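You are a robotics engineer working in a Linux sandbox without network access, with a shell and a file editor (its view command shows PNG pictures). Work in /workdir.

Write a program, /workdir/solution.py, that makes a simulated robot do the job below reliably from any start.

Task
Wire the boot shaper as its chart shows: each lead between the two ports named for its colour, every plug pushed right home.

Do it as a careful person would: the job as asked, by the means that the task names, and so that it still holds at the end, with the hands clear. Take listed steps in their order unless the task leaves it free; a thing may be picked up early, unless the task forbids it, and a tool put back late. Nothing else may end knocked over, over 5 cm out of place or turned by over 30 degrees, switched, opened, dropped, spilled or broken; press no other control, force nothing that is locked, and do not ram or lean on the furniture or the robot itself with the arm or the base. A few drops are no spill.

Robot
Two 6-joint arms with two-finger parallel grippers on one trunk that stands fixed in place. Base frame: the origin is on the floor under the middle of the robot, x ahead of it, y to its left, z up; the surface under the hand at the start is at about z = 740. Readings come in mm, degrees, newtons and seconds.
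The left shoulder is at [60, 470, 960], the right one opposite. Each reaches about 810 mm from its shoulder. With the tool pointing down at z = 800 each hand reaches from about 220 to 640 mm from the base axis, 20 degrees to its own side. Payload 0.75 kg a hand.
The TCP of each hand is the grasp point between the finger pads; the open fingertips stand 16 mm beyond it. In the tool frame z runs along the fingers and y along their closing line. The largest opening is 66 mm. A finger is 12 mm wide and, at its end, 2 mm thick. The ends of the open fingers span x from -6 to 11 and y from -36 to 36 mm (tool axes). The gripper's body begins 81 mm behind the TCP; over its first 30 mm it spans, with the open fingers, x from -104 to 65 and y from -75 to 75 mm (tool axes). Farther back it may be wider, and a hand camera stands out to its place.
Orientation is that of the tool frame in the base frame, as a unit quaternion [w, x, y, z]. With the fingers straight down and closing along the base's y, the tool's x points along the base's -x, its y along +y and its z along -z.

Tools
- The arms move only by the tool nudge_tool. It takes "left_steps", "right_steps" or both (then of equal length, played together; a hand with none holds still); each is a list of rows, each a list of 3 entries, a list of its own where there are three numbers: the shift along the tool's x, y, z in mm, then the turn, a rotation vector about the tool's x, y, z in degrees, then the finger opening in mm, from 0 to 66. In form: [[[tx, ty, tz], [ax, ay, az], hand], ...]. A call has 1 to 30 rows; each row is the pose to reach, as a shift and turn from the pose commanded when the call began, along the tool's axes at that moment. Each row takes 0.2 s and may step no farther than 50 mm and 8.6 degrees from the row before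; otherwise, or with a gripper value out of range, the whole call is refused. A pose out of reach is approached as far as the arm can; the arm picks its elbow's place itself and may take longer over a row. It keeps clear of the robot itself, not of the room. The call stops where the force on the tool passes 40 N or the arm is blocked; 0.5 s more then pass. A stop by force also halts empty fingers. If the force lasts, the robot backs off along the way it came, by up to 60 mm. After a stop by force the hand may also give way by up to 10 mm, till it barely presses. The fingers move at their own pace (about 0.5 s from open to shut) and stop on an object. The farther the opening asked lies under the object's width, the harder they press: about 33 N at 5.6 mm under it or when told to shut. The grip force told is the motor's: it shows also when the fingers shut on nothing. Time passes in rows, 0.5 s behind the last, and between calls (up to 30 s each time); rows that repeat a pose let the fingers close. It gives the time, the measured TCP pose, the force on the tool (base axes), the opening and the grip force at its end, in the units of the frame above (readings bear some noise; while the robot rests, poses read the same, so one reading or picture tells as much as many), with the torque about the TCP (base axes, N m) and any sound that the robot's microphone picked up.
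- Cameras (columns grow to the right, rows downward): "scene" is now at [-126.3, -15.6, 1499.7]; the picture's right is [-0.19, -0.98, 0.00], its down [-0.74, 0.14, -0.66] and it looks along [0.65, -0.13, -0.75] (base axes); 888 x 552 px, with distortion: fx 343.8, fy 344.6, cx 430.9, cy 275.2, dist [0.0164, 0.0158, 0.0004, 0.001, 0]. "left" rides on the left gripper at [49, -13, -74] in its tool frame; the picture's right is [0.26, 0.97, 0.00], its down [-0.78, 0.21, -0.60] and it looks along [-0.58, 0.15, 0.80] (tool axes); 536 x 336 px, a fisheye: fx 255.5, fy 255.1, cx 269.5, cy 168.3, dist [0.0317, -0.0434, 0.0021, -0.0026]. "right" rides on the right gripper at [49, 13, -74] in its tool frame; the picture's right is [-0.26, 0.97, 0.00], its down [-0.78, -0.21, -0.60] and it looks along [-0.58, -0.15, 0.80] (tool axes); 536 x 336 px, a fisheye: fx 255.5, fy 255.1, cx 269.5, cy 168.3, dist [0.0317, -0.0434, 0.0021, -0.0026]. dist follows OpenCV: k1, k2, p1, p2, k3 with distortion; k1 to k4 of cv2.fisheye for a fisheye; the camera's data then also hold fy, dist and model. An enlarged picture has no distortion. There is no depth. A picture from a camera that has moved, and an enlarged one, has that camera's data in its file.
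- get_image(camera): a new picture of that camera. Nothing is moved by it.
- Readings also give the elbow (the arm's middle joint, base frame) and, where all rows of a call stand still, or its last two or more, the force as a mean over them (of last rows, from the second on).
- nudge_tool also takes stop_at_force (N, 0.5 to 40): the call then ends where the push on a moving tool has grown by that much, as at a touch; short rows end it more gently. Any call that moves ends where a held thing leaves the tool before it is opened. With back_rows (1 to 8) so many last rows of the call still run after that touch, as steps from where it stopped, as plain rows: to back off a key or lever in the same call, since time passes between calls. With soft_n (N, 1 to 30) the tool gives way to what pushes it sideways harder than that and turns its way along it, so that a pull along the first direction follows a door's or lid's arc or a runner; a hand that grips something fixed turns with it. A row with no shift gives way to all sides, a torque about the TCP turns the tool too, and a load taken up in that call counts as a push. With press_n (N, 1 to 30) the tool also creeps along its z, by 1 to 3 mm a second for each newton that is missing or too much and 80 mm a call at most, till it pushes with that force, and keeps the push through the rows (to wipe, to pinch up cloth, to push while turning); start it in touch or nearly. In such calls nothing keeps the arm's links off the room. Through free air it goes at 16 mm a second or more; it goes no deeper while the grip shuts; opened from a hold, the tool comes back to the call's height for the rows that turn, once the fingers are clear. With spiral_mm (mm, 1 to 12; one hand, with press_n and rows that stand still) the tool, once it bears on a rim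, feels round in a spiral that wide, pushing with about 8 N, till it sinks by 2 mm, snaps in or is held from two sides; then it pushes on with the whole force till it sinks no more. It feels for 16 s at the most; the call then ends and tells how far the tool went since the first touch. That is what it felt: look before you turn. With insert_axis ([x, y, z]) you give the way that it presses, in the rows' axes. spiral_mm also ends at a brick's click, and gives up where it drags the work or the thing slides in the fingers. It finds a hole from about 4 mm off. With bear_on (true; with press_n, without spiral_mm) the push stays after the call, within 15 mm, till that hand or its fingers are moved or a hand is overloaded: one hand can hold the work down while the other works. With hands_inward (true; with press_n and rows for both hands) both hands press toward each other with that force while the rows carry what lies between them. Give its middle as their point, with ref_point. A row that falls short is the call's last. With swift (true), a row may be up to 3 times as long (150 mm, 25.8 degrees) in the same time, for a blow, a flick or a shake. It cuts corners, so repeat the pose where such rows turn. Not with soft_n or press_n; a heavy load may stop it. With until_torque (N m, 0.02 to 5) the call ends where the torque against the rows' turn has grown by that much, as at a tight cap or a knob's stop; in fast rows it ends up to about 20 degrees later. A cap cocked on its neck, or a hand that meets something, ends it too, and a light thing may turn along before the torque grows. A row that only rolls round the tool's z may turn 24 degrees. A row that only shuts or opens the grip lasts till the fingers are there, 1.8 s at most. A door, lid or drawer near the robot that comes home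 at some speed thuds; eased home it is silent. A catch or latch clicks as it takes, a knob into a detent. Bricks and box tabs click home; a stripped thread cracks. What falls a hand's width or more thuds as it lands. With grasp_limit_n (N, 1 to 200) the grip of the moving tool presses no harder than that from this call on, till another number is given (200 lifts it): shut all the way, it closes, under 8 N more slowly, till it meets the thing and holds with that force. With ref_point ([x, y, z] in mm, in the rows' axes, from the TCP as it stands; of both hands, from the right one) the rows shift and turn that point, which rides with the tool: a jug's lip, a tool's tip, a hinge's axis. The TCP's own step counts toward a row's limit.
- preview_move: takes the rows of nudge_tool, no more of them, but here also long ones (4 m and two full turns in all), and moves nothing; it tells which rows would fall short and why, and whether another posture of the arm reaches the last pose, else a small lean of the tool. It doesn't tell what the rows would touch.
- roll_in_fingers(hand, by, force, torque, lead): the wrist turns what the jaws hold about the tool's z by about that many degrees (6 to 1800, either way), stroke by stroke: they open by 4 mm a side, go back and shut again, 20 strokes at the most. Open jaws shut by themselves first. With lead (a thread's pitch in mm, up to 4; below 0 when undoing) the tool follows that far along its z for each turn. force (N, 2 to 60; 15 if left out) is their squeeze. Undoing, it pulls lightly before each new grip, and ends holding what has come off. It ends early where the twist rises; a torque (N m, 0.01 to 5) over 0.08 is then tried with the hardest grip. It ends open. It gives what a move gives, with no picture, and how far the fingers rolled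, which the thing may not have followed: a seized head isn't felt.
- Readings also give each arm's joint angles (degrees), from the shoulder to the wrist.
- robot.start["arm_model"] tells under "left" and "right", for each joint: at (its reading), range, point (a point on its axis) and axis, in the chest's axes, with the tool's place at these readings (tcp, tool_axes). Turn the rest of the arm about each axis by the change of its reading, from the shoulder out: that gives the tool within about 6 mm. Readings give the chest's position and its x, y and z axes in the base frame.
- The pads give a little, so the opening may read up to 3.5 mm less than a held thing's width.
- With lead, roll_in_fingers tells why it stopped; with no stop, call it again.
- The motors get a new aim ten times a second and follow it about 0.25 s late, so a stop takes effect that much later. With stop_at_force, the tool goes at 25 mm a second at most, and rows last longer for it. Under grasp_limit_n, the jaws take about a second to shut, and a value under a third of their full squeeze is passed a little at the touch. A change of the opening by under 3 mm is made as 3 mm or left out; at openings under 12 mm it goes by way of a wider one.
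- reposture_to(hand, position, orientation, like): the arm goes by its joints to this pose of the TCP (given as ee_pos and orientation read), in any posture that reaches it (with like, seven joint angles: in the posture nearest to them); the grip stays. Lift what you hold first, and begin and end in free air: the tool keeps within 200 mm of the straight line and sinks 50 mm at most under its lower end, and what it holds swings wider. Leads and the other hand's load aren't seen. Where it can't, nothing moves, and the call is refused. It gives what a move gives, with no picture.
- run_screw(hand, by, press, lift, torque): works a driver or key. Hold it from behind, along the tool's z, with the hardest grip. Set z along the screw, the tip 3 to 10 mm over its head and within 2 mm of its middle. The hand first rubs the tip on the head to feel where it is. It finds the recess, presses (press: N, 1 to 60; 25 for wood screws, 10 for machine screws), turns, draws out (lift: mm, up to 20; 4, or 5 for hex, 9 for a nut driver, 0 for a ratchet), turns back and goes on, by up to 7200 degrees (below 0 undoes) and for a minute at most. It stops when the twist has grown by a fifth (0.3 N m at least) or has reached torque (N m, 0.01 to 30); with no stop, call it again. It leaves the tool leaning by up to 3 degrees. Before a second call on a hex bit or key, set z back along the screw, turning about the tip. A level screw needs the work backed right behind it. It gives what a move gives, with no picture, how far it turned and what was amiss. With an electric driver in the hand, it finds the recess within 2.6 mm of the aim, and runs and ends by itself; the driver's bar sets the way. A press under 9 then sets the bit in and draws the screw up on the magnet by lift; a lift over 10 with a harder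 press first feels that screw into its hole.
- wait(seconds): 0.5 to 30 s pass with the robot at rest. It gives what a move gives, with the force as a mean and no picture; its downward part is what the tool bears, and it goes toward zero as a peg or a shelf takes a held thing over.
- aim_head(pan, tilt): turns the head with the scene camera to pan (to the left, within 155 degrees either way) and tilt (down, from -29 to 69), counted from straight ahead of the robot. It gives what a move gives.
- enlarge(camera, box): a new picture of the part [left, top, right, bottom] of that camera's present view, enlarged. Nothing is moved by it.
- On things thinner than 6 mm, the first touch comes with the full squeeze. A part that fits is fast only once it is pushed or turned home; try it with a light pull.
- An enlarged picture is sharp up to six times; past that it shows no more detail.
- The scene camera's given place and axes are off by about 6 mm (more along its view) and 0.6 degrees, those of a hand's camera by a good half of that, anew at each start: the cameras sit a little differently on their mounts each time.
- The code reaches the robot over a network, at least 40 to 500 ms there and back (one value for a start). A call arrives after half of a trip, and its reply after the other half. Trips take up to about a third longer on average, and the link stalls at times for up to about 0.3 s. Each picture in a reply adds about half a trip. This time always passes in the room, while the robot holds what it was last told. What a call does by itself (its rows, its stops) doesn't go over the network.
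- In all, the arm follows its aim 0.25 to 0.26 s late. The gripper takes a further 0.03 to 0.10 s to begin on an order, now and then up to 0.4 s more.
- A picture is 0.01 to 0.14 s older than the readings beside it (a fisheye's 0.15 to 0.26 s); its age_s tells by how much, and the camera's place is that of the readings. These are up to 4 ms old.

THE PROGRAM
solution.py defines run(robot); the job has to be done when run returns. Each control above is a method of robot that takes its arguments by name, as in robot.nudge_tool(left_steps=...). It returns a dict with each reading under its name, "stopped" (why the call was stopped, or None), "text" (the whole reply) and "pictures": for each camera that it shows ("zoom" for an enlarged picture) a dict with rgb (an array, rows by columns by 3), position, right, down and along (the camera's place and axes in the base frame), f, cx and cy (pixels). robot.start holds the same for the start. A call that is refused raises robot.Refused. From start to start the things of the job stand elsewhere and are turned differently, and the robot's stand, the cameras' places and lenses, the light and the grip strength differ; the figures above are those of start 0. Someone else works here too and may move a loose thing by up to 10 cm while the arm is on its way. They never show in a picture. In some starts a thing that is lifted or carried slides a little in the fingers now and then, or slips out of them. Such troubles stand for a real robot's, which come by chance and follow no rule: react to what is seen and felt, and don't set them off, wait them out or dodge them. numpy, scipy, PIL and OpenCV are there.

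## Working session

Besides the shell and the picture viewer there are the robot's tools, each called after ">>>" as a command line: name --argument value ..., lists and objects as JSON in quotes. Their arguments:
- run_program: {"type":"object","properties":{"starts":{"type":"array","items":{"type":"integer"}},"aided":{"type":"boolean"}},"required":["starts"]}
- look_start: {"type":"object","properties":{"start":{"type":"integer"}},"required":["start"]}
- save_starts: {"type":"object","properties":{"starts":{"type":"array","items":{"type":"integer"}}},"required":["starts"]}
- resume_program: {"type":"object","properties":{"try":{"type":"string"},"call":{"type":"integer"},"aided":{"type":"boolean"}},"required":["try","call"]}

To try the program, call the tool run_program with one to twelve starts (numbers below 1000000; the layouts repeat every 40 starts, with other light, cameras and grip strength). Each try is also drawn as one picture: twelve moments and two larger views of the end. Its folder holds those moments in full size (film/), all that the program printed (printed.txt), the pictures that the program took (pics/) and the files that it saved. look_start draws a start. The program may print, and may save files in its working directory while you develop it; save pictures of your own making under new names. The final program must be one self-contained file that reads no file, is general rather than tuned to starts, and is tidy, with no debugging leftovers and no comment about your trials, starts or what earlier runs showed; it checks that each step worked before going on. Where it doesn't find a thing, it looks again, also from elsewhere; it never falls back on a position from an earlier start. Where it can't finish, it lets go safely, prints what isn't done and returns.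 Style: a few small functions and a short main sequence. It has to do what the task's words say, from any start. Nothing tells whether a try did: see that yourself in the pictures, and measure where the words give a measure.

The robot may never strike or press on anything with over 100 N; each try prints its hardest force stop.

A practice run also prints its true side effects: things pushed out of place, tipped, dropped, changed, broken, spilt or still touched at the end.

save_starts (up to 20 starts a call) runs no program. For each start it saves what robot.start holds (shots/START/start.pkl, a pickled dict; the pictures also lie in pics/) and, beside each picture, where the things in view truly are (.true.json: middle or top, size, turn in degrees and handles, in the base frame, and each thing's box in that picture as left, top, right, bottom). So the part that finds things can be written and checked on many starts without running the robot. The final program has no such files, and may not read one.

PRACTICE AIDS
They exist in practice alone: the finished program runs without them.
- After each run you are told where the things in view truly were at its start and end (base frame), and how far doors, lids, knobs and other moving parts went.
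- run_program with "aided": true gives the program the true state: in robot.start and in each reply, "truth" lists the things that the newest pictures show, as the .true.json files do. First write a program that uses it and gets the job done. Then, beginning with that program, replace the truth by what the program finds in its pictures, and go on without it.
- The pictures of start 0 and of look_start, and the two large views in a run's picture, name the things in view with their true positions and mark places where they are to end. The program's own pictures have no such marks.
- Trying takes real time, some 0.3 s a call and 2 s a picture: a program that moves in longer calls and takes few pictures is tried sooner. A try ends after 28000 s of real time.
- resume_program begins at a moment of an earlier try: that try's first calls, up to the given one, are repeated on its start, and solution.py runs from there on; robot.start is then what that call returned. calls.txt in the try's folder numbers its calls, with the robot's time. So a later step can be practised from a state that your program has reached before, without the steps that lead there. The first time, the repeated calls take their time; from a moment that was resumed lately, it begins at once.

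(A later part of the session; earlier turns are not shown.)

View /workdir/tmp/m8.png

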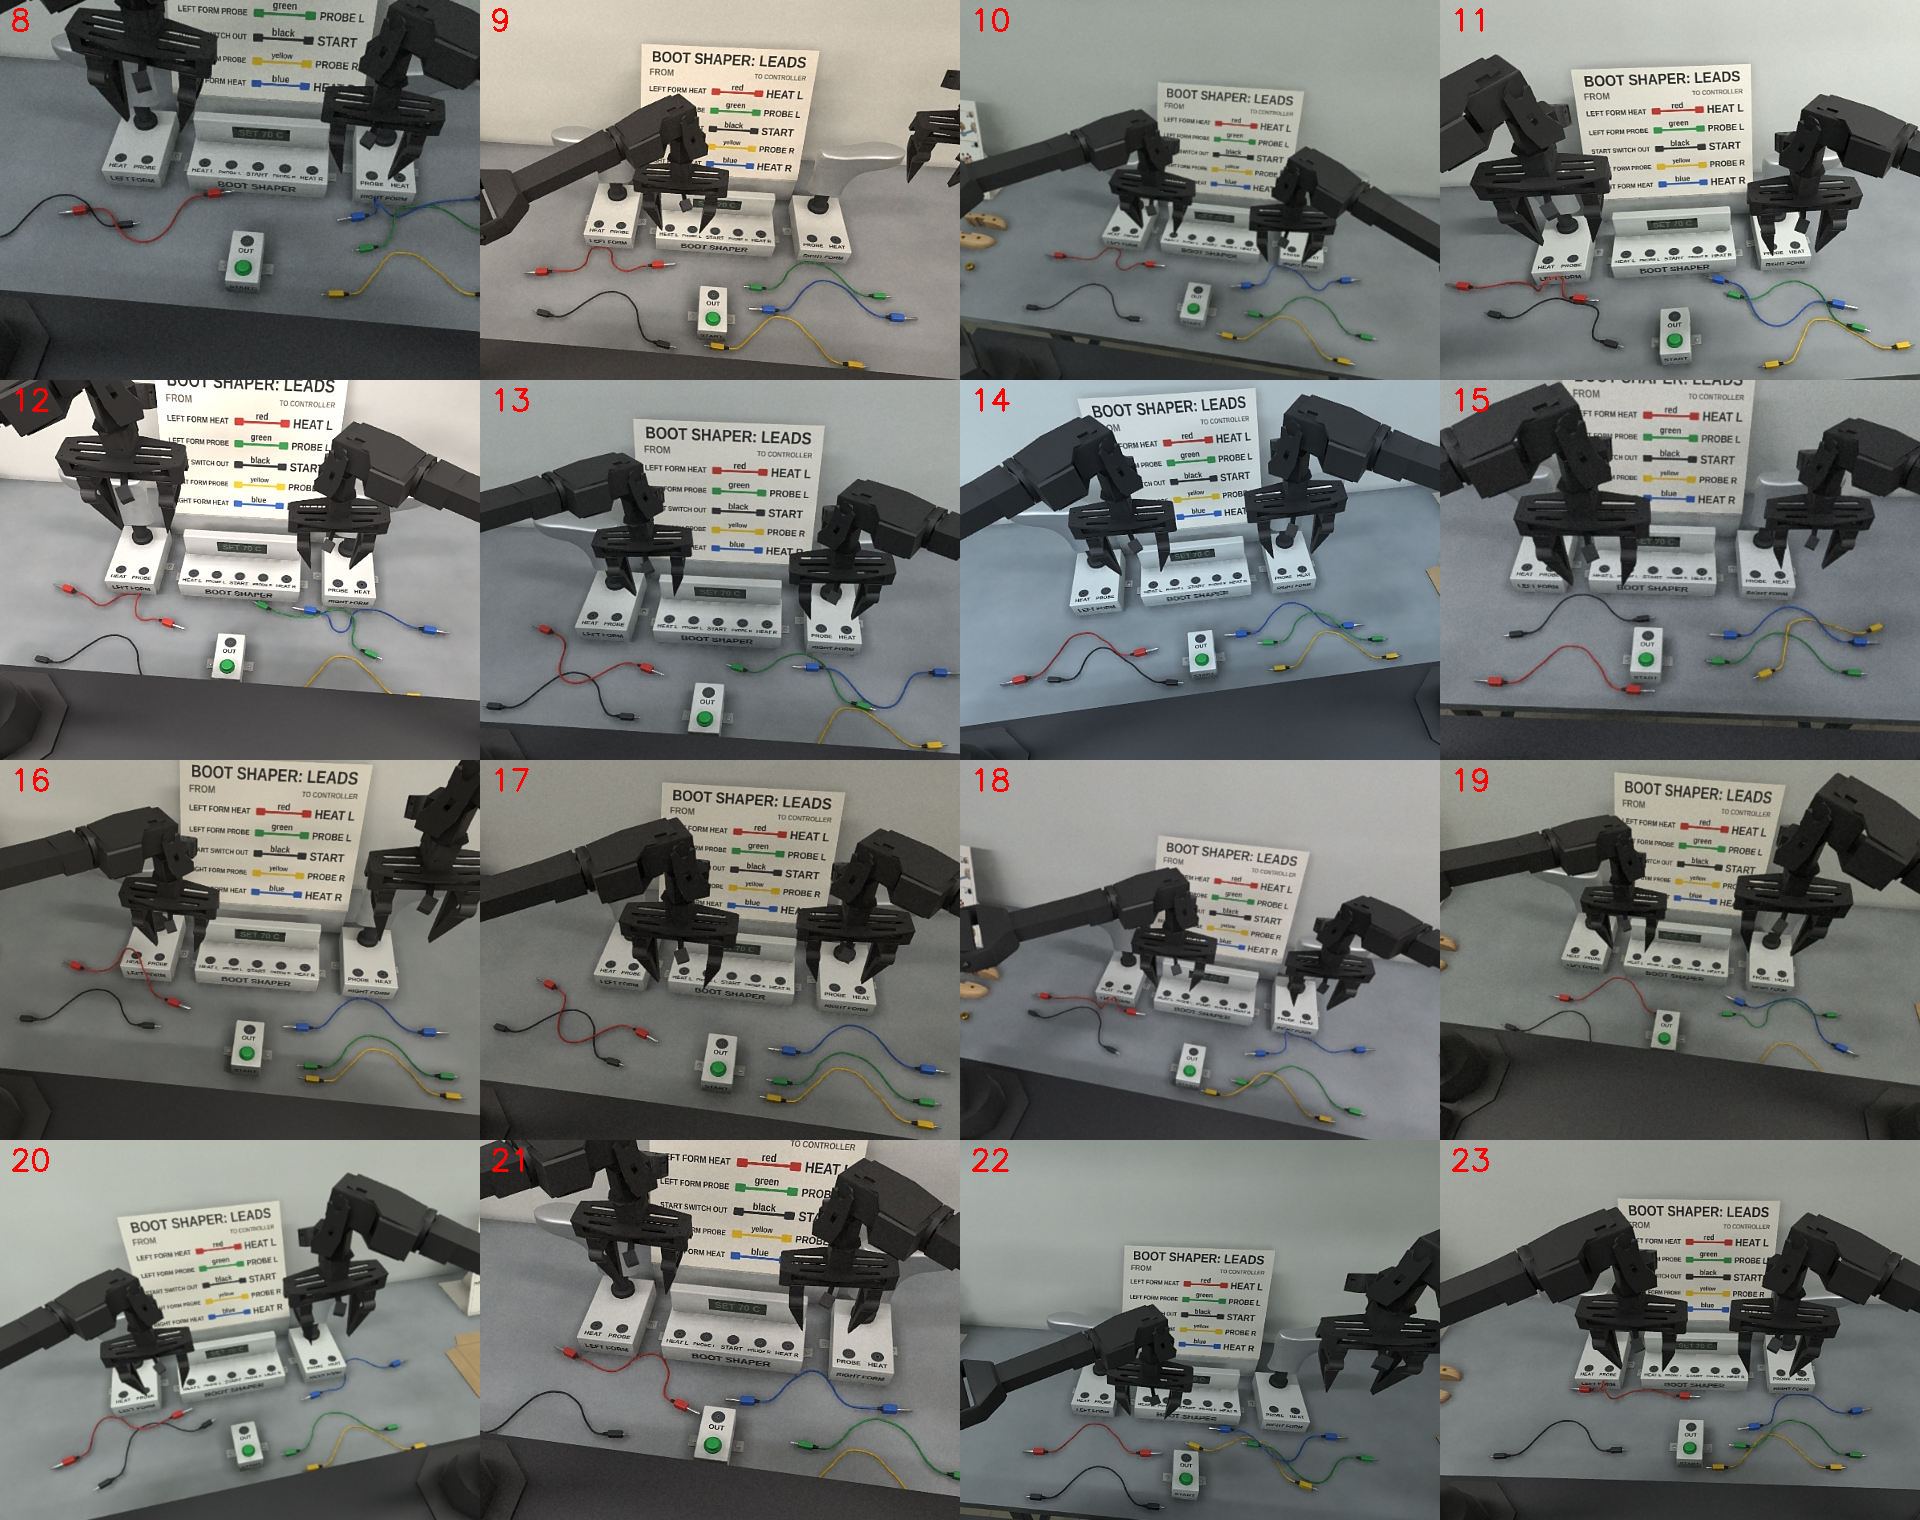

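View /workdir/tmp/m24.png

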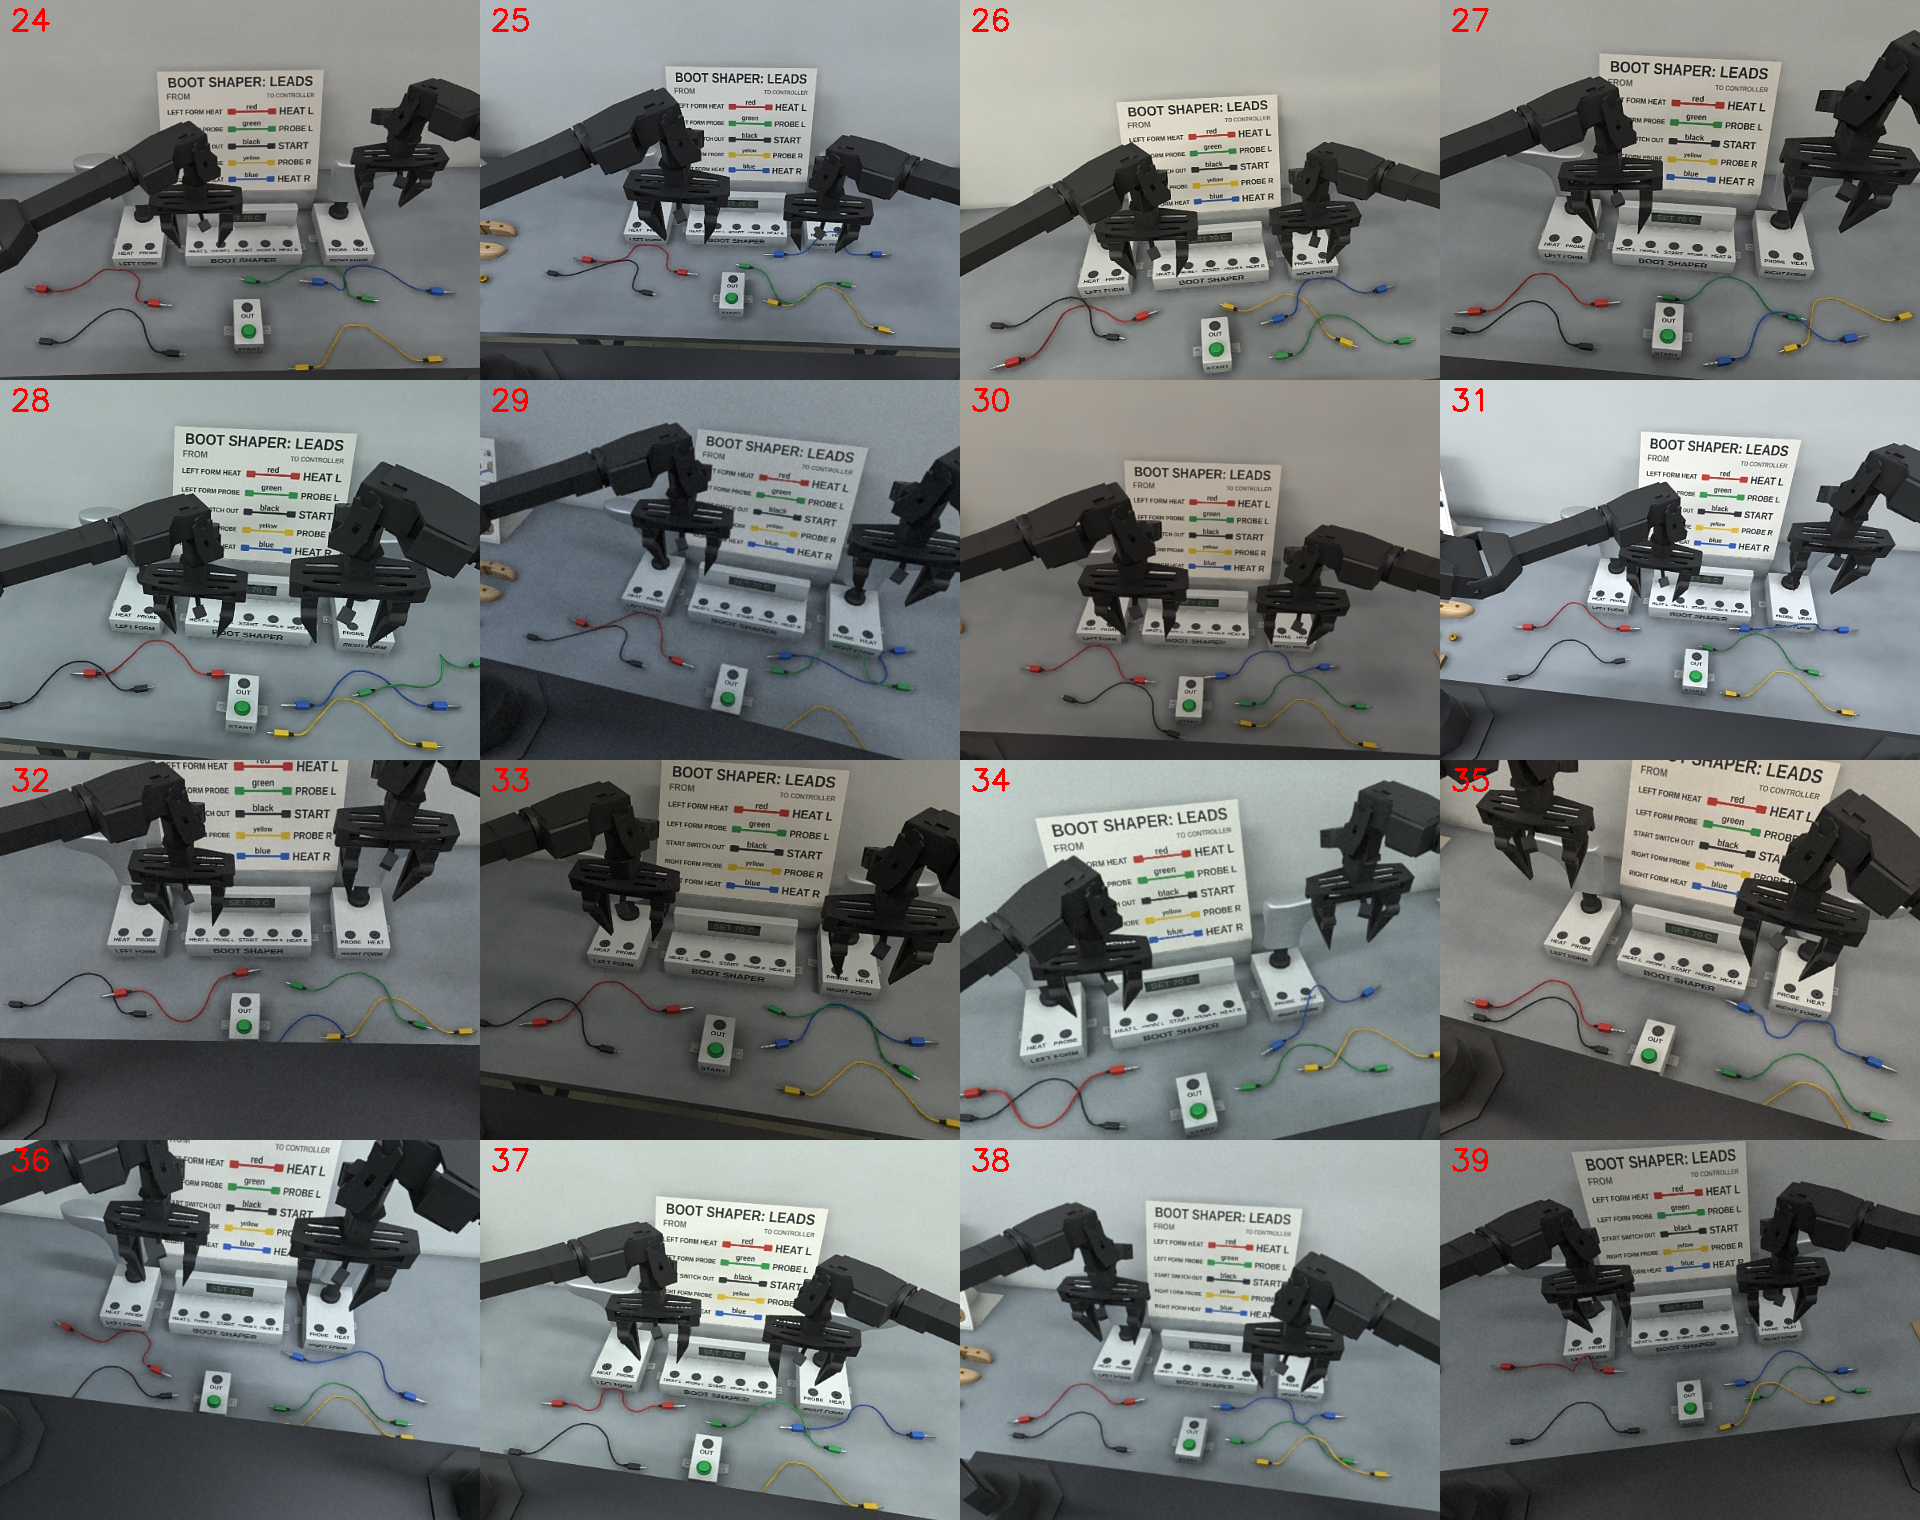

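```bash
cd /workdir && cat > stats.py <<'E'
import json,pickle,numpy as np
names=set()
for s in range(40):
    d=pickle.load(open(f'shots/{s}/start.pkl','rb'))
    th={}
    for c in ['scene','left','right']:
        for t in json.load(open(f'shots/{s}/pics/000_{c}.true.json'))['things']:
            names.add(t['name'])
            th[(t['name'],tuple(t['centre']))]=t
    P=d['pictures']
    print(s,'f',P['scene']['f'],P['scene']['rgb'].shape[:2],P['scene']['position'].round(),P['left']['f'],P['left']['rgb'].shape[:2],P['left']['model'],P['scene']['model'])
    print('    ',' '.join(f"{k[0][:3]}({k[1][0]:.0f},{k[1][1]:.0f},{k[1][2]:.0f}|{t.get('tilt')})" for k,t in sorted(th.items()) if 'plug' in k[0]))
print(names)
E
python3 stats.py
```

```text
0 f 343.8 (552, 888) [-126.  -16. 1500.] 255.5 (336, 536) fisheye radial
     bla(251,-7,746|90) bla(258,273,746|90) blu(379,-193,747|90) blu(485,-470,747|90) gre(376,-324,746|90) gre(462,-58,746|90) red(387,353,747|90) red(464,67,747|90) yel(244,-239,746|90) yel(326,-506,746|90)
1 f 333.9 (552, 888) [-132.   19. 1493.] 255.5 (336, 536) fisheye radial
     bla(362,404,746|90) bla(447,137,746|90) blu(507,-344,747|90) blu(510,-48,747|90) gre(355,-84,746|90) gre(374,-366,746|89) red(427,519,747|90) red(523,239,747|90) yel(303,-131,746|90) yel(331,-411,746|90)
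2 f 425.8 (552, 888) [-122.    8. 1504.] 255.5 (336, 536) fisheye radial
     bla(318,163,746|90) bla(346,442,746|90) blu(527,-19,747|90) blu(537,-315,747|90) gre(471,-38,746|90) gre(476,-318,746|90) red(456,186,747|90) red(548,467,747|90) yel(339,-141,746|90) yel(351,-421,746|90)
3 f 448.0 (552, 888) [-136.   -9. 1486.] 255.5 (336, 536) fisheye radial
     bla(391,400,746|90) bla(392,120,746|90) blu(433,-493,747|90) blu(462,-198,747|90) gre(326,-391,746|90) gre(420,-127,746|90) red(398,298,747|90) red(417,3,747|90) yel(237,-204,746|90) yel(323,-470,746|90)
4 f 330.9 (552, 888) [-1.180e+02 -1.000e+00  1.512e+03] 255.5 (336, 536) fisheye radial
     bla(287,68,746|90) bla(340,343,746|90) blu(493,-21,747|90) blu(530,-314,747|90) gre(343,-396,746|90) gre(368,-117,746|90) red(416,393,747|90) red(505,111,747|90) yel(307,-485,746|90) yel(316,-205,746|90)
5 f 326.9 (552, 888) [-136.   14. 1488.] 255.5 (336, 536) fisheye radial
     bla(298,541,746|90) bla(303,261,746|90) blu(431,19,747|90) blu(451,-277,747|90) gre(283,40,746|90) gre(345,-233,746|90) red(458,447,747|90) red(481,152,747|90) yel(228,44,746|90) yel(270,-233,746|90)
6 f 456.6 (552, 888) [-125.   14. 1501.] 255.5 (336, 536) fisheye radial
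     bla(272,204,746|90) bla(295,483,746|90) blu(455,-125,747|90) blu(572,-397,747|90) gre(460,-39,746|90) gre(461,-318,746|90) red(455,246,747|90) red(475,541,747|90) yel(391,-232,746|90) yel(457,40,746|90)
7 f 359.6 (552, 888) [-120.   -0. 1508.] 255.5 (336, 536) fisheye radial
     bla(330,386,746|90) bla(451,134,746|90) blu(511,86,747|90) blu(525,-210,747|90) gre(339,-277,746|90) gre(373,1,746|90) red(456,252,747|90) red(562,528,747|90) yel(304,-92,746|90) yel(369,-364,746|90)
8 f 444.5 (552, 888) [-137.    7. 1485.] 255.5 (336, 536) fisheye radial
     bla(326,624,746|90) bla(388,351,746|90) blu(447,-102,747|90) blu(531,-386,747|90) gre(375,-126,746|90) gre(451,-395,746|90) red(410,464,747|90) red(486,178,747|90) yel(268,-70,746|90) yel(295,-348,746|90)
9 f 388.9 (552, 888) [-128.    7. 1495.] 255.5 (336, 536) fisheye radial
     bla(237,47,746|90) bla(288,322,746|90) blu(341,-165,747|90) blu(347,-461,747|90) gre(399,-148,746|90) gre(401,-429,746|90) red(396,365,747|90) red(445,73,747|90) yel(227,-341,746|90) yel(242,-62,746|90)
10 f 347.6 (552, 888) [-128.   14. 1497.] 255.5 (336, 536) fisheye radial
     bla(295,579,746|90) bla(305,299,746|90) blu(456,41,747|90) blu(522,-247,747|90) gre(348,-277,746|90) gre(369,3,746|90) red(479,598,747|90) red(490,303,747|90) yel(273,-218,746|90) yel(295,61,746|90)
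11 f 422.0 (552, 888) [-125.   -8. 1500.] 255.5 (336, 536) fisheye radial
     bla(363,182,746|90) bla(462,444,746|90) blu(420,-320,747|90) blu(521,-42,747|90) gre(358,-338,746|90) gre(470,-81,746|90) red(486,255,747|90) red(551,544,747|90) yel(287,-136,746|90) yel(308,-416,746|90)
12 f 379.6 (552, 888) [-137.    6. 1485.] 255.5 (336, 536) fisheye radial
     bla(201,239,746|90) bla(239,516,746|90) blu(387,-358,747|90) blu(423,-64,747|90) gre(313,-212,746|90) gre(429,43,746|90) red(355,248,747|90) red(440,531,747|90) yel(206,-14,746|90) yel(216,-293,746|90)
13 f 409.6 (552, 888) [-129.    6. 1494.] 255.5 (336, 536) fisheye radial
     bla(248,261,746|90) bla(253,541,746|90) blu(397,-106,747|90) blu(403,-402,747|90) gre(308,-219,746|90) gre(385,50,746|90) red(364,237,747|90) red(463,516,747|90) yel(193,-67,746|90) yel(231,-344,746|90)
14 f 345.3 (552, 888) [-138.  -10. 1485.] 255.5 (336, 536) fisheye radial
     bla(256,126,746|90) bla(306,402,746|90) blu(352,-336,747|90) blu(369,-40,747|90) gre(302,-390,746|90) gre(334,-112,746|90) red(315,486,747|90) red(352,193,747|90) yel(248,-407,746|90) yel(256,-127,746|90)
15 f 429.2 (552, 888) [-132.    3. 1490.] 255.5 (336, 536) fisheye radial
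     bla(415,339,746|90) bla(470,65,746|90) blu(423,-409,747|90) blu(431,-114,747|90) gre(345,-374,746|90) gre(362,-94,746|90) red(287,63,747|90) red(295,359,747|90) yel(335,-189,746|90) yel(465,-444,746|90)
16 f 405.7 (552, 888) [-134.    9. 1489.] 255.5 (336, 536) fisheye radial
     bla(346,556,746|90) bla(357,277,746|90) blu(387,-54,747|90) blu(404,-349,747|90) gre(292,-82,746|90) gre(297,-362,746|90) red(423,224,747|90) red(515,505,747|90) yel(253,-365,746|90) yel(261,-85,746|90)
17 f 417.5 (552, 888) [-126.   12. 1500.] 255.5 (336, 536) fisheye radial
     bla(293,268,746|90) bla(342,543,746|90) blu(366,-375,747|90) blu(370,-79,747|90) gre(293,-351,746|90) gre(297,-71,746|90) red(366,219,747|90) red(481,491,747|90) yel(247,-340,746|90) yel(258,-60,746|90)
18 f 332.9 (552, 888) [-131.   16. 1494.] 255.5 (336, 536) fisheye radial
     bla(327,270,746|90) bla(402,540,746|90) blu(400,-117,747|90) blu(478,-403,747|90) gre(282,-360,746|90) gre(304,-81,746|90) red(469,246,747|90) red(472,542,747|90) yel(247,-289,746|90) yel(258,-9,746|90)
19 f 324.7 (552, 888) [-140.   10. 1483.] 255.5 (336, 536) fisheye radial
     bla(182,180,746|90) bla(230,456,746|90) blu(289,-400,747|90) blu(400,-126,747|90) gre(353,-102,746|90) gre(390,-380,746|90) red(326,54,747|90) red(339,350,747|90) yel(184,-123,746|90) yel(206,-402,746|90)
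20 f 348.1 (552, 888) [-133.  -17. 1492.] 255.5 (336, 536) fisheye radial
     bla(297,292,746|90) bla(413,37,746|90) blu(438,-255,747|90) blu(501,-545,747|90) gre(278,-151,746|90) gre(290,-431,746|90) red(376,385,747|90) red(462,102,747|90) yel(221,-472,746|90) yel(226,-192,746|90)
21 f 449.7 (552, 888) [-136.   11. 1487.] 255.5 (336, 536) fisheye radial
     bla(216,567,746|90) bla(252,289,746|90) blu(362,64,747|90) blu(384,-231,747|90) gre(258,-342,746|90) gre(281,-63,746|90) red(330,172,747|90) red(431,450,747|90) yel(190,-28,746|90) yel(196,-308,746|90)
22 f 357.0 (552, 888) [-123.    9. 1503.] 255.5 (336, 536) fisheye radial
     bla(274,298,746|90) bla(279,18,746|90) blu(525,-146,747|90) blu(529,-442,747|90) gre(468,-504,746|90) gre(483,-224,746|90) red(399,336,747|90) red(425,41,747|90) yel(372,-337,746|90) yel(461,-72,746|90)
23 f 351.0 (552, 888) [-130.    3. 1492.] 255.5 (336, 536) fisheye radial
     bla(272,508,746|90) bla(297,229,746|90) blu(374,-98,747|90) blu(437,-387,747|90) gre(302,-349,746|90) gre(320,-69,746|90) red(470,65,747|90) red(484,360,747|90) yel(258,-15,746|90) yel(267,-295,746|90)
24 f 386.4 (552, 888) [-124.   -2. 1501.] 255.5 (336, 536) fisheye radial
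     bla(259,108,746|90) bla(293,386,746|90) blu(403,-511,747|90) blu(438,-218,747|90) gre(386,-336,746|90) gre(446,-63,746|90) red(382,153,747|90) red(433,444,747|90) yel(221,-154,746|90) yel(235,-434,746|90)
25 f 345.7 (552, 888) [-129.    3. 1494.] 255.5 (336, 536) fisheye radial
     bla(369,273,746|90) bla(424,548,746|90) blu(513,-63,747|90) blu(523,-359,747|90) gre(414,-251,746|90) gre(468,24,746|90) red(437,182,747|90) red(474,475,747|90) yel(283,-322,746|90) yel(352,-51,746|90)
26 f 400.4 (552, 888) [-120.   -9. 1508.] 255.5 (336, 536) fisheye radial
     bla(416,228,746|90) bla(480,499,746|90) blu(421,-138,747|90) blu(485,-427,747|90) gre(328,-137,746|90) gre(335,-416,746|90) red(376,442,747|90) red(469,159,747|90) yel(344,-288,746|90) yel(472,-34,746|90)
27 f 402.5 (552, 888) [-128.    8. 1496.] 255.5 (336, 536) fisheye radial
     bla(267,164,746|90) bla(278,444,746|90) blu(258,-107,747|90) blu(344,-390,747|90) gre(382,-274,746|90) gre(407,5,746|90) red(325,434,747|90) red(378,143,747|90) yel(304,-252,746|90) yel(410,-511,746|90)
28 f 432.1 (552, 888) [-124.    9. 1502.] 255.5 (336, 536) fisheye radial
     bla(313,483,746|90) bla(385,212,746|90) blu(379,-111,747|90) blu(411,-406,747|90) gre(426,-249,746|90) gre(533,-508,746|90) red(409,342,747|90) red(440,47,747|90) yel(311,-77,746|90) yel(318,-357,746|90)
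29 f 368.1 (552, 888) [-127.   20. 1500.] 255.5 (336, 536) fisheye radial
     bla(289,275,746|90) bla(297,555,746|90) blu(393,-51,747|90) blu(482,-333,747|90) gre(351,-45,746|90) gre(380,-324,746|90) red(317,174,747|90) red(368,466,747|90) yel(187,-297,746|90) yel(204,-17,746|90)
30 f 349.1 (552, 888) [-127.    4. 1496.] 255.5 (336, 536) fisheye radial
     bla(231,81,746|90) bla(311,350,746|90) blu(396,-12,747|90) blu(442,-305,747|90) gre(320,-84,746|90) gre(328,-364,746|90) red(372,174,747|90) red(394,469,747|90) yel(228,-359,746|90) yel(266,-81,746|90)
31 f 329.2 (552, 888) [-133.    9. 1490.] 255.5 (336, 536) fisheye radial
     bla(245,414,746|90) bla(331,147,746|90) blu(480,-173,747|90) blu(512,-467,747|90) gre(358,-357,746|90) gre(402,-80,746|90) red(408,439,747|90) red(440,144,747|90) yel(253,-420,746|90) yel(268,-140,746|90)
32 f 390.1 (552, 888) [-1.410e+02  1.000e+00  1.481e+03] 255.5 (336, 536) fisheye radial
     bla(284,279,746|90) bla(303,558,746|90) blu(191,50,747|90) blu(204,-245,747|90) gre(265,-322,746|90) gre(363,-60,746|90) red(334,342,747|90) red(399,54,747|90) yel(234,-134,746|90) yel(251,-413,746|90)
33 f 443.5 (552, 888) [-124.   14. 1502.] 255.5 (336, 536) fisheye radial
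     bla(327,262,746|90) bla(348,541,746|90) blu(392,-66,747|90) blu(446,-349,747|90) gre(371,-310,746|90) gre(480,-58,746|90) red(364,428,747|90) red(447,144,747|90) yel(280,-374,746|90) yel(296,-95,746|90)
34 f 442.0 (552, 888) [-129.  -20. 1498.] 255.5 (336, 536) fisheye radial
     bla(314,109,746|90) bla(399,376,746|90) blu(420,-234,747|90) blu(530,-509,747|90) gre(316,-435,746|90) gre(337,-156,746|90) red(439,82,747|90) red(452,378,747|90) yel(319,-570,746|90) yel(350,-292,746|89)
35 f 420.9 (552, 888) [-137.   22. 1488.] 255.5 (336, 536) fisheye radial
     bla(237,532,746|90) bla(240,252,746|90) blu(371,-282,747|90) blu(431,8,747|90) gre(258,-282,746|90) gre(265,-2,746|90) red(269,551,747|90) red(291,256,747|90) yel(192,-299,746|90) yel(204,-19,746|90)
36 f 352.9 (552, 888) [-142.    8. 1480.] 255.5 (336, 536) fisheye radial
     bla(196,438,746|90) bla(257,165,746|90) blu(328,-415,747|90) blu(414,-132,747|90) gre(258,-381,746|90) gre(259,-101,746|90) red(322,196,747|90) red(427,473,747|90) yel(215,-110,746|90) yel(222,-389,746|90)
37 f 369.9 (552, 888) [-128.   12. 1496.] 255.5 (336, 536) fisheye radial
     bla(226,484,746|90) bla(233,204,746|90) blu(392,-143,747|90) blu(419,-438,747|90) gre(349,-238,746|90) gre(374,41,746|90) red(369,449,747|90) red(409,156,747|90) yel(196,-21,746|90) yel(224,-300,746|90)
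38 f 346.2 (552, 888) [-131.   11. 1492.] 255.5 (336, 536) fisheye radial
     bla(271,322,746|90) bla(274,602,746|90) blu(436,92,747|90) blu(446,-203,747|90) gre(316,-233,746|90) gre(335,46,746|90) red(320,616,747|90) red(423,338,747|90) yel(283,-26,746|90) yel(290,-306,746|90)
39 f 344.1 (552, 888) [-139.   -9. 1484.] 255.5 (336, 536) fisheye radial
     bla(264,193,746|90) bla(272,473,746|90) blu(367,-73,747|90) blu(370,-369,747|90) gre(301,-389,746|90) gre(319,-109,746|90) red(452,253,747|90) red(506,544,747|90) yel(243,-25,746|90) yel(287,-302,746|90)
{'blue plug', 'blue lead', 'yellow lead', 'red plug', 'green plug', 'black plug', 'yellow plug', 'green lead', 'black lead', 'red lead'}
```

```bash
cd /workdir && mkdir -p dev && cat > dev/base.py <<'E'
import numpy as np, cv2, pickle
from scipy.spatial.transform import Rotation as Rot
np.set_printoptions(precision=1,suppress=True,linewidth=160)
def unit(v):
    v=np.asarray(v,float); return v/np.linalg.norm(v)
def pose(r,h):
    q=r[h+'_orientation']; return np.array(r[h+'_ee_pos'],float), Rot.from_quat([q[1],q[2],q[3],q[0]]).as_matrix()
def frame(z,y):
    z=unit(z); y=np.asarray(y,float); y=unit(y-z*(y@z)); return np.c_[np.cross(y,z),y,z]
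DOWN=frame([0,0,-1],[0,1,0])
class B:
    def __init__(s,robot):
        s.r=robot; s.last=robot.start; s.gap={'left':66,'right':66}; s.log=[]
    def rows(s,h,p,R,gap=None,step=35,astep=7,hold=0):
        p0,R0=pose(s.last,h)
        if gap is not None: s.gap[h]=gap
        d=R0.T@(np.asarray(p,float)-p0); a=Rot.from_matrix(R0.T@R).as_rotvec(degrees=True)
        n=int(max(1,np.ceil(np.linalg.norm(d)/step),np.ceil(np.linalg.norm(a)/astep)))
        n=min(n,30-hold)
        return [[(d*min(1,k/n)).tolist(),(a*min(1,k/n)).tolist(),s.gap[h]] for k in range(1,n+1+hold)]
    def go(s,h,p,R,gap=None,step=35,astep=7,hold=0,**kw):
        s.last=s.r.nudge_tool(**{h+'_steps':s.rows(h,p,R,gap,step,astep,hold)},**kw)
        p1,R1=pose(s.last,h)
        print(h,'t',s.last['t'],'goal',np.asarray(p,float),'err',p1-p,Rot.from_matrix(R1@R.T).as_rotvec(degrees=True),'F',s.last[h+'_contact_force'],'gap',s.last[h+'_finger_gap'],'J',s.last[h+'_joint angles'],s.last['stopped'],list(s.last.get('pictures',{})))
        return s.last
    def keep(s,name,r):
        pickle.dump(r,open(name+'.pkl','wb'))
E
cat dev/base.py > solution.py; cat >> solution.py <<'E'
def run(robot):
    b=B(robot)
    r=b.go('left',[300,480,1050],DOWN)
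    print(r['text']); print(r.keys())
    b.go('right',[300,-480,1050],DOWN)
    r=robot.get_image(camera='scene'); b.keep('scene',r); print(r['text'])
    r=robot.enlarge(camera='scene',box=[270,210,530,380]); b.keep('z0',r);print(r['text']); print({k:v for k,v in r['pictures']['zoom'].items() if k!='rgb'},r['pictures']['zoom']['rgb'].shape)
    r=robot.enlarge(camera='scene',box=[330,220,478,312]); b.keep('z1',r)
    b.go('left',[387,353,900],DOWN)
    r=robot.get_image(camera='left'); b.keep('l0',r)
    b.go('left',[387,353,820],DOWN)
    r=robot.get_image(camera='left'); b.keep('l1',r)
    r=robot.enlarge(camera='left',box=[168,50,368,250]); b.keep('l2',r);print({k:v for k,v in r['pictures']['zoom'].items() if k!='rgb'},r['pictures']['zoom']['rgb'].shape)
    b.go('left',[258,273,820],DOWN)
    r=robot.enlarge(camera='left',box=[168,50,368,250]); b.keep('l3',r)
    b.go('left',[400,200,900],DOWN)
    b.go('left',[480,200,860],DOWN,gap=0)
    r=robot.get_image(camera='left'); b.keep('l4',r)
    r=robot.enlarge(camera='left',box=[168,50,368,250]); b.keep('l5',r)
    print(robot.preview_move(left_steps=[[[0,0,0],[0,60,0],66]])['text'])
    print(robot.preview_move(left_steps=[[[0,0,0],[0,-60,0],66]])['text'])
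E
```

```text
(no output)
```

>>> run_program --starts '[0]' --aided true

```text
start 0: the program ran to its end; ended at 22 s after 18 calls; force stops 0; side effects: none; picture: runs/004_start0/film.png
truly, at the start (base frame, mm): red lead middle [444.0, 217.0, 743.0]; red plug middle [387.0, 353.0, 747.0], turned -83.0 degrees; red plug middle [464.0, 67.0, 747.0], turned -72.0 degrees; green lead middle [460.0, -212.0, 744.0]; green plug middle [462.0, -58.0, 746.0], turned 117.0 degrees; green plug middle [376.0, -324.0, 746.0], turned 0.0 degrees; black lead middle [305.0, 131.0, 743.0]; black plug middle [258.0, 273.0, 746.0], turned -17.0 degrees; black plug middle [251.0, -7.0, 746.0], turned -166.0 degrees; yellow lead middle [329.0, -356.0, 743.0]; yellow plug middle [244.0, -239.0, 746.0], turned 1.0 degrees; yellow plug middle [326.0, -506.0, 746.0], turned -146.0 degrees; blue lead middle [455.0, -315.0, 743.0]; blue plug middle [379.0, -193.0, 747.0], turned -38.0 degrees; blue plug middle [485.0, -470.0, 747.0], turned -82.0 degrees
truly, at the end (base frame, mm): red lead middle [444.0, 217.0, 743.0]; red plug middle [387.0, 353.0, 747.0], turned -83.0 degrees; red plug middle [464.0, 67.0, 747.0], turned -72.0 degrees; green lead middle [460.0, -212.0, 744.0]; green plug middle [462.0, -58.0, 746.0], turned 117.0 degrees; green plug middle [376.0, -324.0, 746.0], turned 0.0 degrees; black lead middle [305.0, 131.0, 743.0]; black plug middle [258.0, 273.0, 746.0], turned -17.0 degrees; black plug middle [251.0, -7.0, 746.0], turned -166.0 degrees; yellow lead middle [329.0, -356.0, 743.0]; yellow plug middle [244.0, -239.0, 746.0], turned 1.0 degrees; yellow plug middle [326.0, -506.0, 746.0], turned -146.0 degrees; blue lead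 middle [455.0, -315.0, 743.0]; blue plug middle [379.0, -193.0, 747.0], turned -38.0 degrees; blue plug middle [485.0, -470.0, 747.0], turned -82.0 degrees; spares box lid flap middle [422.0, -727.0, 741.0], turned to 0.0 degrees (shut 90.0, open 0.0)
truly, parts that move: spares box lid flap turns from 90 (shut) to 0 (open) degrees: 0 at the start, 0 to 0 on the way, 0 at the end
: [-0.003, -0.001, 1.0, -0.003]
right_contact_force: [0.1, 0.5, -0.6]
right_moment: [0.11, -0.13, 0.02]
right_finger_gap: 66.0
right_finger_force: 0.1
right_joint angles: [38.0, -3.0, 0.0, 81.8, 0.0, 101.8, 37.8]
right_elbow: [94.9, -442.9, 1263.0]
left joints allow a turn about the tool's z of: [170.0, -180.0]
chest position: [-0.1, -0.0, 960.2]
chest axes: [[1.0, 0.0, 0.0], [0.0, 1.0, 0.0], [0.0, 0.0, 1.0]]
head pan, tilt: [-10.9, 48.5]
dict_keys(['stopped', 'text', 't', 'left_ee_pos', 'left_orientation', 'left_contact_force', 'left_moment', 'left_finger_gap', 'left_finger_force', 'left_joint angles', 'left_elbow', 'right_ee_pos', 'right_orientation', 'right_contact_force', 'right_moment', 'right_finger_gap', 'right_finger_force', 'right_joint angles', 'right_elbow', "left joints allow a turn about the tool's z of", 'chest position', 'chest axes', 'head pan, tilt', 'truth', 'pictures'])
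right t 5.7 goal [ 300. -480. 1050.] err [ 2.5  1.1 -1.9] [0.2 1.  0.1] F [11.4, 0.6, 6.0] gap 66.0 J [-2.3, -21.3, 0.0, 113.8, 0.2, 88.5, -2.5] None []
taken
3.24 times; it has an f, cx and cy of its own
{'position': array([-126.3,  -15.6, 1499.7]), 'right': array([-0.2, -1. ,  0. ]), 'down': array([-0.7,  0.1, -0.7]), 'along': array([ 0.7, -0.1, -0.7]), 'f': 1115.4, 'cx': 543.7, 'cy': 210.8, 'age_s': 0.024} (549, 888, 3)
left t 9.9 goal [387. 353. 900.] err [-4.6  2.2  4.6] [-0.3  0.  -0.2] F [-11.8, 4.1, -0.6] gap 66.0 J [19.5, 4.4, 0.0, 115.7, 0.3, 59.9, 19.1] None []
left t 12.1 goal [387. 353. 820.] err [ 8.3 -2.7  5.4] [-0.1 -1.1 -0.1] F [2.9, -2.0, 5.1] gap 66.0 J [19.8, 15.3, 0.0, 118.8, -0.4, 44.9, 19.9] None []
{'position': array([345.1, 336.6, 897.2]), 'right': array([-0.3,  1. , -0. ]), 'down': array([0.8, 0.2, 0.6]), 'along': array([ 0.6,  0.1, -0.8]), 'f': 603.3, 'cx': 272.4, 'cy': 321.5, 'age_s': 0.24} (536, 536, 3)
left t 15.3 goal [258. 273. 820.] err [ -1.8   2.  -10.6] [1.3 0.9 0.1] F [8.1, -8.1, -6.1] gap 66.0 J [45.1, 8.2, 0.0, 134.8, -0.4, 38.6, 45.5] None []
left t 18.1 goal [400. 200. 900.] err [-5.3  1.3  7.1] [-0.6 -0.5  0.2] F [-11.6, 8.3, -2.4] gap 66.0 J [38.7, 18.4, 0.0, 95.0, 0.2, 65.8, 38.8] None []
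left t 19.7 goal [480. 200. 860.] err [ 1.3 -2.9  0.2] [-0.2  0.1 -0.1] F [-15.1, 9.2, -0.5] gap 0.0 J [32.8, 35.5, 0.0, 75.9, 0.3, 68.6, 32.6] None []
left hand would fall short: row 1 (row 1: joint 2, 5 at its end (1 is at the shoulder); short by 0.0 mm and 26.0 degrees; no clear posture reaches the last pose from here)
every row is in reach
```

```bash
cd /workdir; ls runs/004_start0 runs/004_start0/pics; head -40 runs/004_start0/printed.txt; cat runs/004_start0/calls.txt | cut -c1-200; cat runs/004_start0/pics/*zoom.json | head -c 1500
cat > dev/cat.py <<'E'
import sys,cv2,numpy as np
out=sys.argv[1]; n=int(sys.argv[2]); H=int(sys.argv[3]); fs=sys.argv[4:]
ims=[]
for f in fs:
    im=cv2.imread(f); im=cv2.resize(im,(int(im.shape[1]*H/im.shape[0]),H),interpolation=cv2.INTER_AREA if im.shape[0]>H else cv2.INTER_CUBIC)
    cv2.putText(im,f.split('/')[-1][:-4],(5,18),0,.55,(255,0,255),1); ims.append(im)
rows=[np.hstack(ims[i:i+n]) for i in range(0,len(ims),n)]
W=max(r.shape[1] for r in rows)
cv2.imwrite(out,np.vstack([np.pad(r,((0,0),(0,W-r.shape[1]),(0,0))) for r in rows]))
E
python3 dev/cat.py tmp/a.png 3 500 $(ls runs/004_start0/pics/*.png | tail -9)
```

```text
runs/004_start0:
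calls.txt
film
film.png
l0.pkl
l1.pkl
l2.pkl
l3.pkl
l4.pkl
l5.pkl
pics
printed.txt
scene.pkl
solution.py
z0.pkl
z1.pkl

runs/004_start0/pics:
000_left.json
000_left.png
000_right.json
000_right.png
000_scene.json
000_scene.png
004_scene.json
004_scene.png
005_zoom.json
005_zoom.png
006_zoom.json
006_zoom.png
008_left.json
008_left.png
011_left.json
011_left.png
012_zoom.json
012_zoom.png
014_zoom.json
014_zoom.png
018_left.json
018_left.png
019_zoom.json
019_zoom.png
left t 3.4 goal [ 300.  480. 1050.] err [ 2.   0.9 -2.7] [-0.6  0.5  0. ] F [10.4, -0.5, 1.5] gap 66.0 J [-3.0, -21.7, 0.0, 114.4, 0.6, 87.9, -3.0] None []
t: 3.4
left_ee_pos: [302.0, 480.9, 1047.3]
left_orientation: [-0.004, 0.0, 1.0, -0.005]
left_contact_force: [10.4, -0.5, 1.5]
left_moment: [0.06, -0.31, -0.02]
left_finger_gap: 66.0
left_finger_force: 0.0
left_joint angles: [-3.0, -21.7, 0.0, 114.4, 0.6, 87.9, -3.0]
left_elbow: [4.0, 466.8, 1261.1]
right_ee_pos: [325.0, -263.0, 1121.2]
right_orientation: [-0.003, -0.001, 1.0, -0.003]
right_contact_force: [0.1, 0.5, -0.6]
right_moment: [0.11, -0.13, 0.02]
right_finger_gap: 66.0
right_finger_force: 0.1
right_joint angles: [38.0, -3.0, 0.0, 81.8, 0.0, 101.8, 37.8]
right_elbow: [94.9, -442.9, 1263.0]
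left joints allow a turn about the tool's z of: [170.0, -180.0]
chest position: [-0.1, -0.0, 960.2]
chest axes: [[1.0, 0.0, 0.0], [0.0, 1.0, 0.0], [0.0, 0.0, 1.0]]
head pan, tilt: [-10.9, 48.5]
dict_keys(['stopped', 'text', 't', 'left_ee_pos', 'left_orientation', 'left_contact_force', 'left_moment', 'left_finger_gap', 'left_finger_force', 'left_joint angles', 'left_elbow', 'right_ee_pos', 'right_orientation', 'right_contact_force', 'right_moment', 'right_finger_gap', 'right_finger_force', 'right_joint angles', 'right_elbow', "left joints allow a turn about the tool's z of", 'chest position', 'chest axes', 'head pan, tilt', 'truth', 'pictures'])
right t 5.7 goal [ 300. -480. 1050.] err [ 2.5  1.1 -1.9] [0.2 1.  0.1] F [11.4, 0.6, 6.0] gap 66.0 J [-2.3, -21.3, 0.0, 113.8, 0.2, 88.5, -2.5] None []
taken
3.24 times; it has an f, cx and cy of its own
{'position': array([-126.3,  -15.6, 1499.7]), 'right': array([-0.2, -1. ,  0. ]), 'down': array([-0.7,  0.1, -0.7]), 'along': array([ 0.7, -0.1, -0.7]), 'f': 1115.4, 'cx': 543.7, 'cy': 210.8, 'age_s': 0.024} (549, 888, 3)
left t 9.9 goal [387. 353. 900.] err [-4.6  2.2  4.6] [-0.3  0.  -0.2] F [-11.8, 4.1, -0.6] gap 66.0 J [19.5, 4.4, 0.0, 115.7, 0.3, 59.9, 19.1] None []
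left t 12.1 goal [387. 353. 820.] err [ 8.3 -2.7  5.4] [-0.1 -1.1 -0.1] F [2.9, -2.0, 5.1] gap 66.0 J [19.8, 15.3, 0.0, 118.8, -0.4, 44.9, 19.9] None []
{'position': array([345.1, 336.6, 897.2]), 'right': array([-0.3,  1. , -0. ]), 'down': array([0.8, 0.2, 0.6]), 'along': array([ 0.6,  0.1, -0.8]), 'f': 603.3, 'cx': 272.4, 'cy': 321.5, 'age_s': 0.24} (536, 536, 3)
left t 15.3 goal [258. 273. 820.] err [ -1.8   2.  -10.6] [1.3 0.9 0.1] F [8.1, -8.1, -6.1] gap 66.0 J [45.1, 8.2, 0.0, 134.8, -0.4, 38.6, 45.5] None []
left t 18.1 goal [400. 200. 900.] err [-5.3  1.3  7.1] [-0.6 -0.5  0.2] F [-11.6, 8.3, -2.4] gap 66.0 J [38.7, 18.4, 0.0, 95.0, 0.2, 65.8, 38.8] None []
left t 19.7 goal [480. 200. 860.] err [ 1.3 -2.9  0.2] [-0.2  0.1 -0.1] F [-15.1, 9.2, -0.5] gap 0.0 J [32.8, 35.5, 0.0, 75.9, 0.3, 68.6, 32.6] None []
left hand would fall short: row 1 (row 1: joint 2, 5 at its end (1 is at the shoulder); short by 0.0 mm and 26.0 degrees; no clear posture reaches the last pose from here)
every row is in reach
1 3.4 s nudge_tool
2 5.7 s nudge_tool
3 6.1 s get_image
4 6.7 s enlarge
5 7.4 s enlarge
6 9.9 s nudge_tool
7 10.3 s get_image
8 12.1 s nudge_tool
9 12.5 s get_image
10 13.2 s enlarge
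11 15.3 s nudge_tool
12 15.8 s enlarge
13 18.1 s nudge_tool
14 19.7 s nudge_tool
15 20.1 s get_image
16 20.7 s enlarge
17 21.3 s preview_move
18 21.8 s preview_move
{"position": [-126.3, -15.6, 1499.7], "right": [-0.1897, -0.9818, 0.0], "down": [-0.7354, 0.1421, -0.6626], "along": [0.6506, -0.1257, -0.749], "f": 1115.4, "cx": 543.7, "cy": 210.8, "age_s": 0.024}{"position": [-126.3, -15.6, 1499.7], "right": [-0.1897, -0.9818, 0.0], "down": [-0.7354, 0.1421, -0.6626], "along": [0.6506, -0.1257, -0.749], "f": 2058.5, "cx": 604.8, "cy": 329.4, "age_s": 0.042}{"position": [345.1, 336.6, 897.2], "right": [-0.2535, 0.9673, -0.0085], "down": [0.7647, 0.2057, 0.6106], "along": [0.5924, 0.1483, -0.7919], "f": 603.3, "cx": 272.4, "cy": 321.5, "age_s": 0.24}{"position": [208.0, 258.9, 883.8], "right": [-0.2548, 0.9666, 0.0251], "down": [0.7852, 0.1917, 0.5888], "along": [0.5644, 0.1698, -0.8078], "f": 603.3, "cx": 272.4, "cy": 321.5, "age_s": 0.246}{"position": [434.1, 183.2, 934.2], "right": [-0.254, 0.9672, -0.005], "down": [0.7767, 0.207, 0.5949], "along": [0.5764, 0.1472, -0.8038], "f": 603.3, "cx": 272.4, "cy": 321.5, "age_s": 0.236}
```

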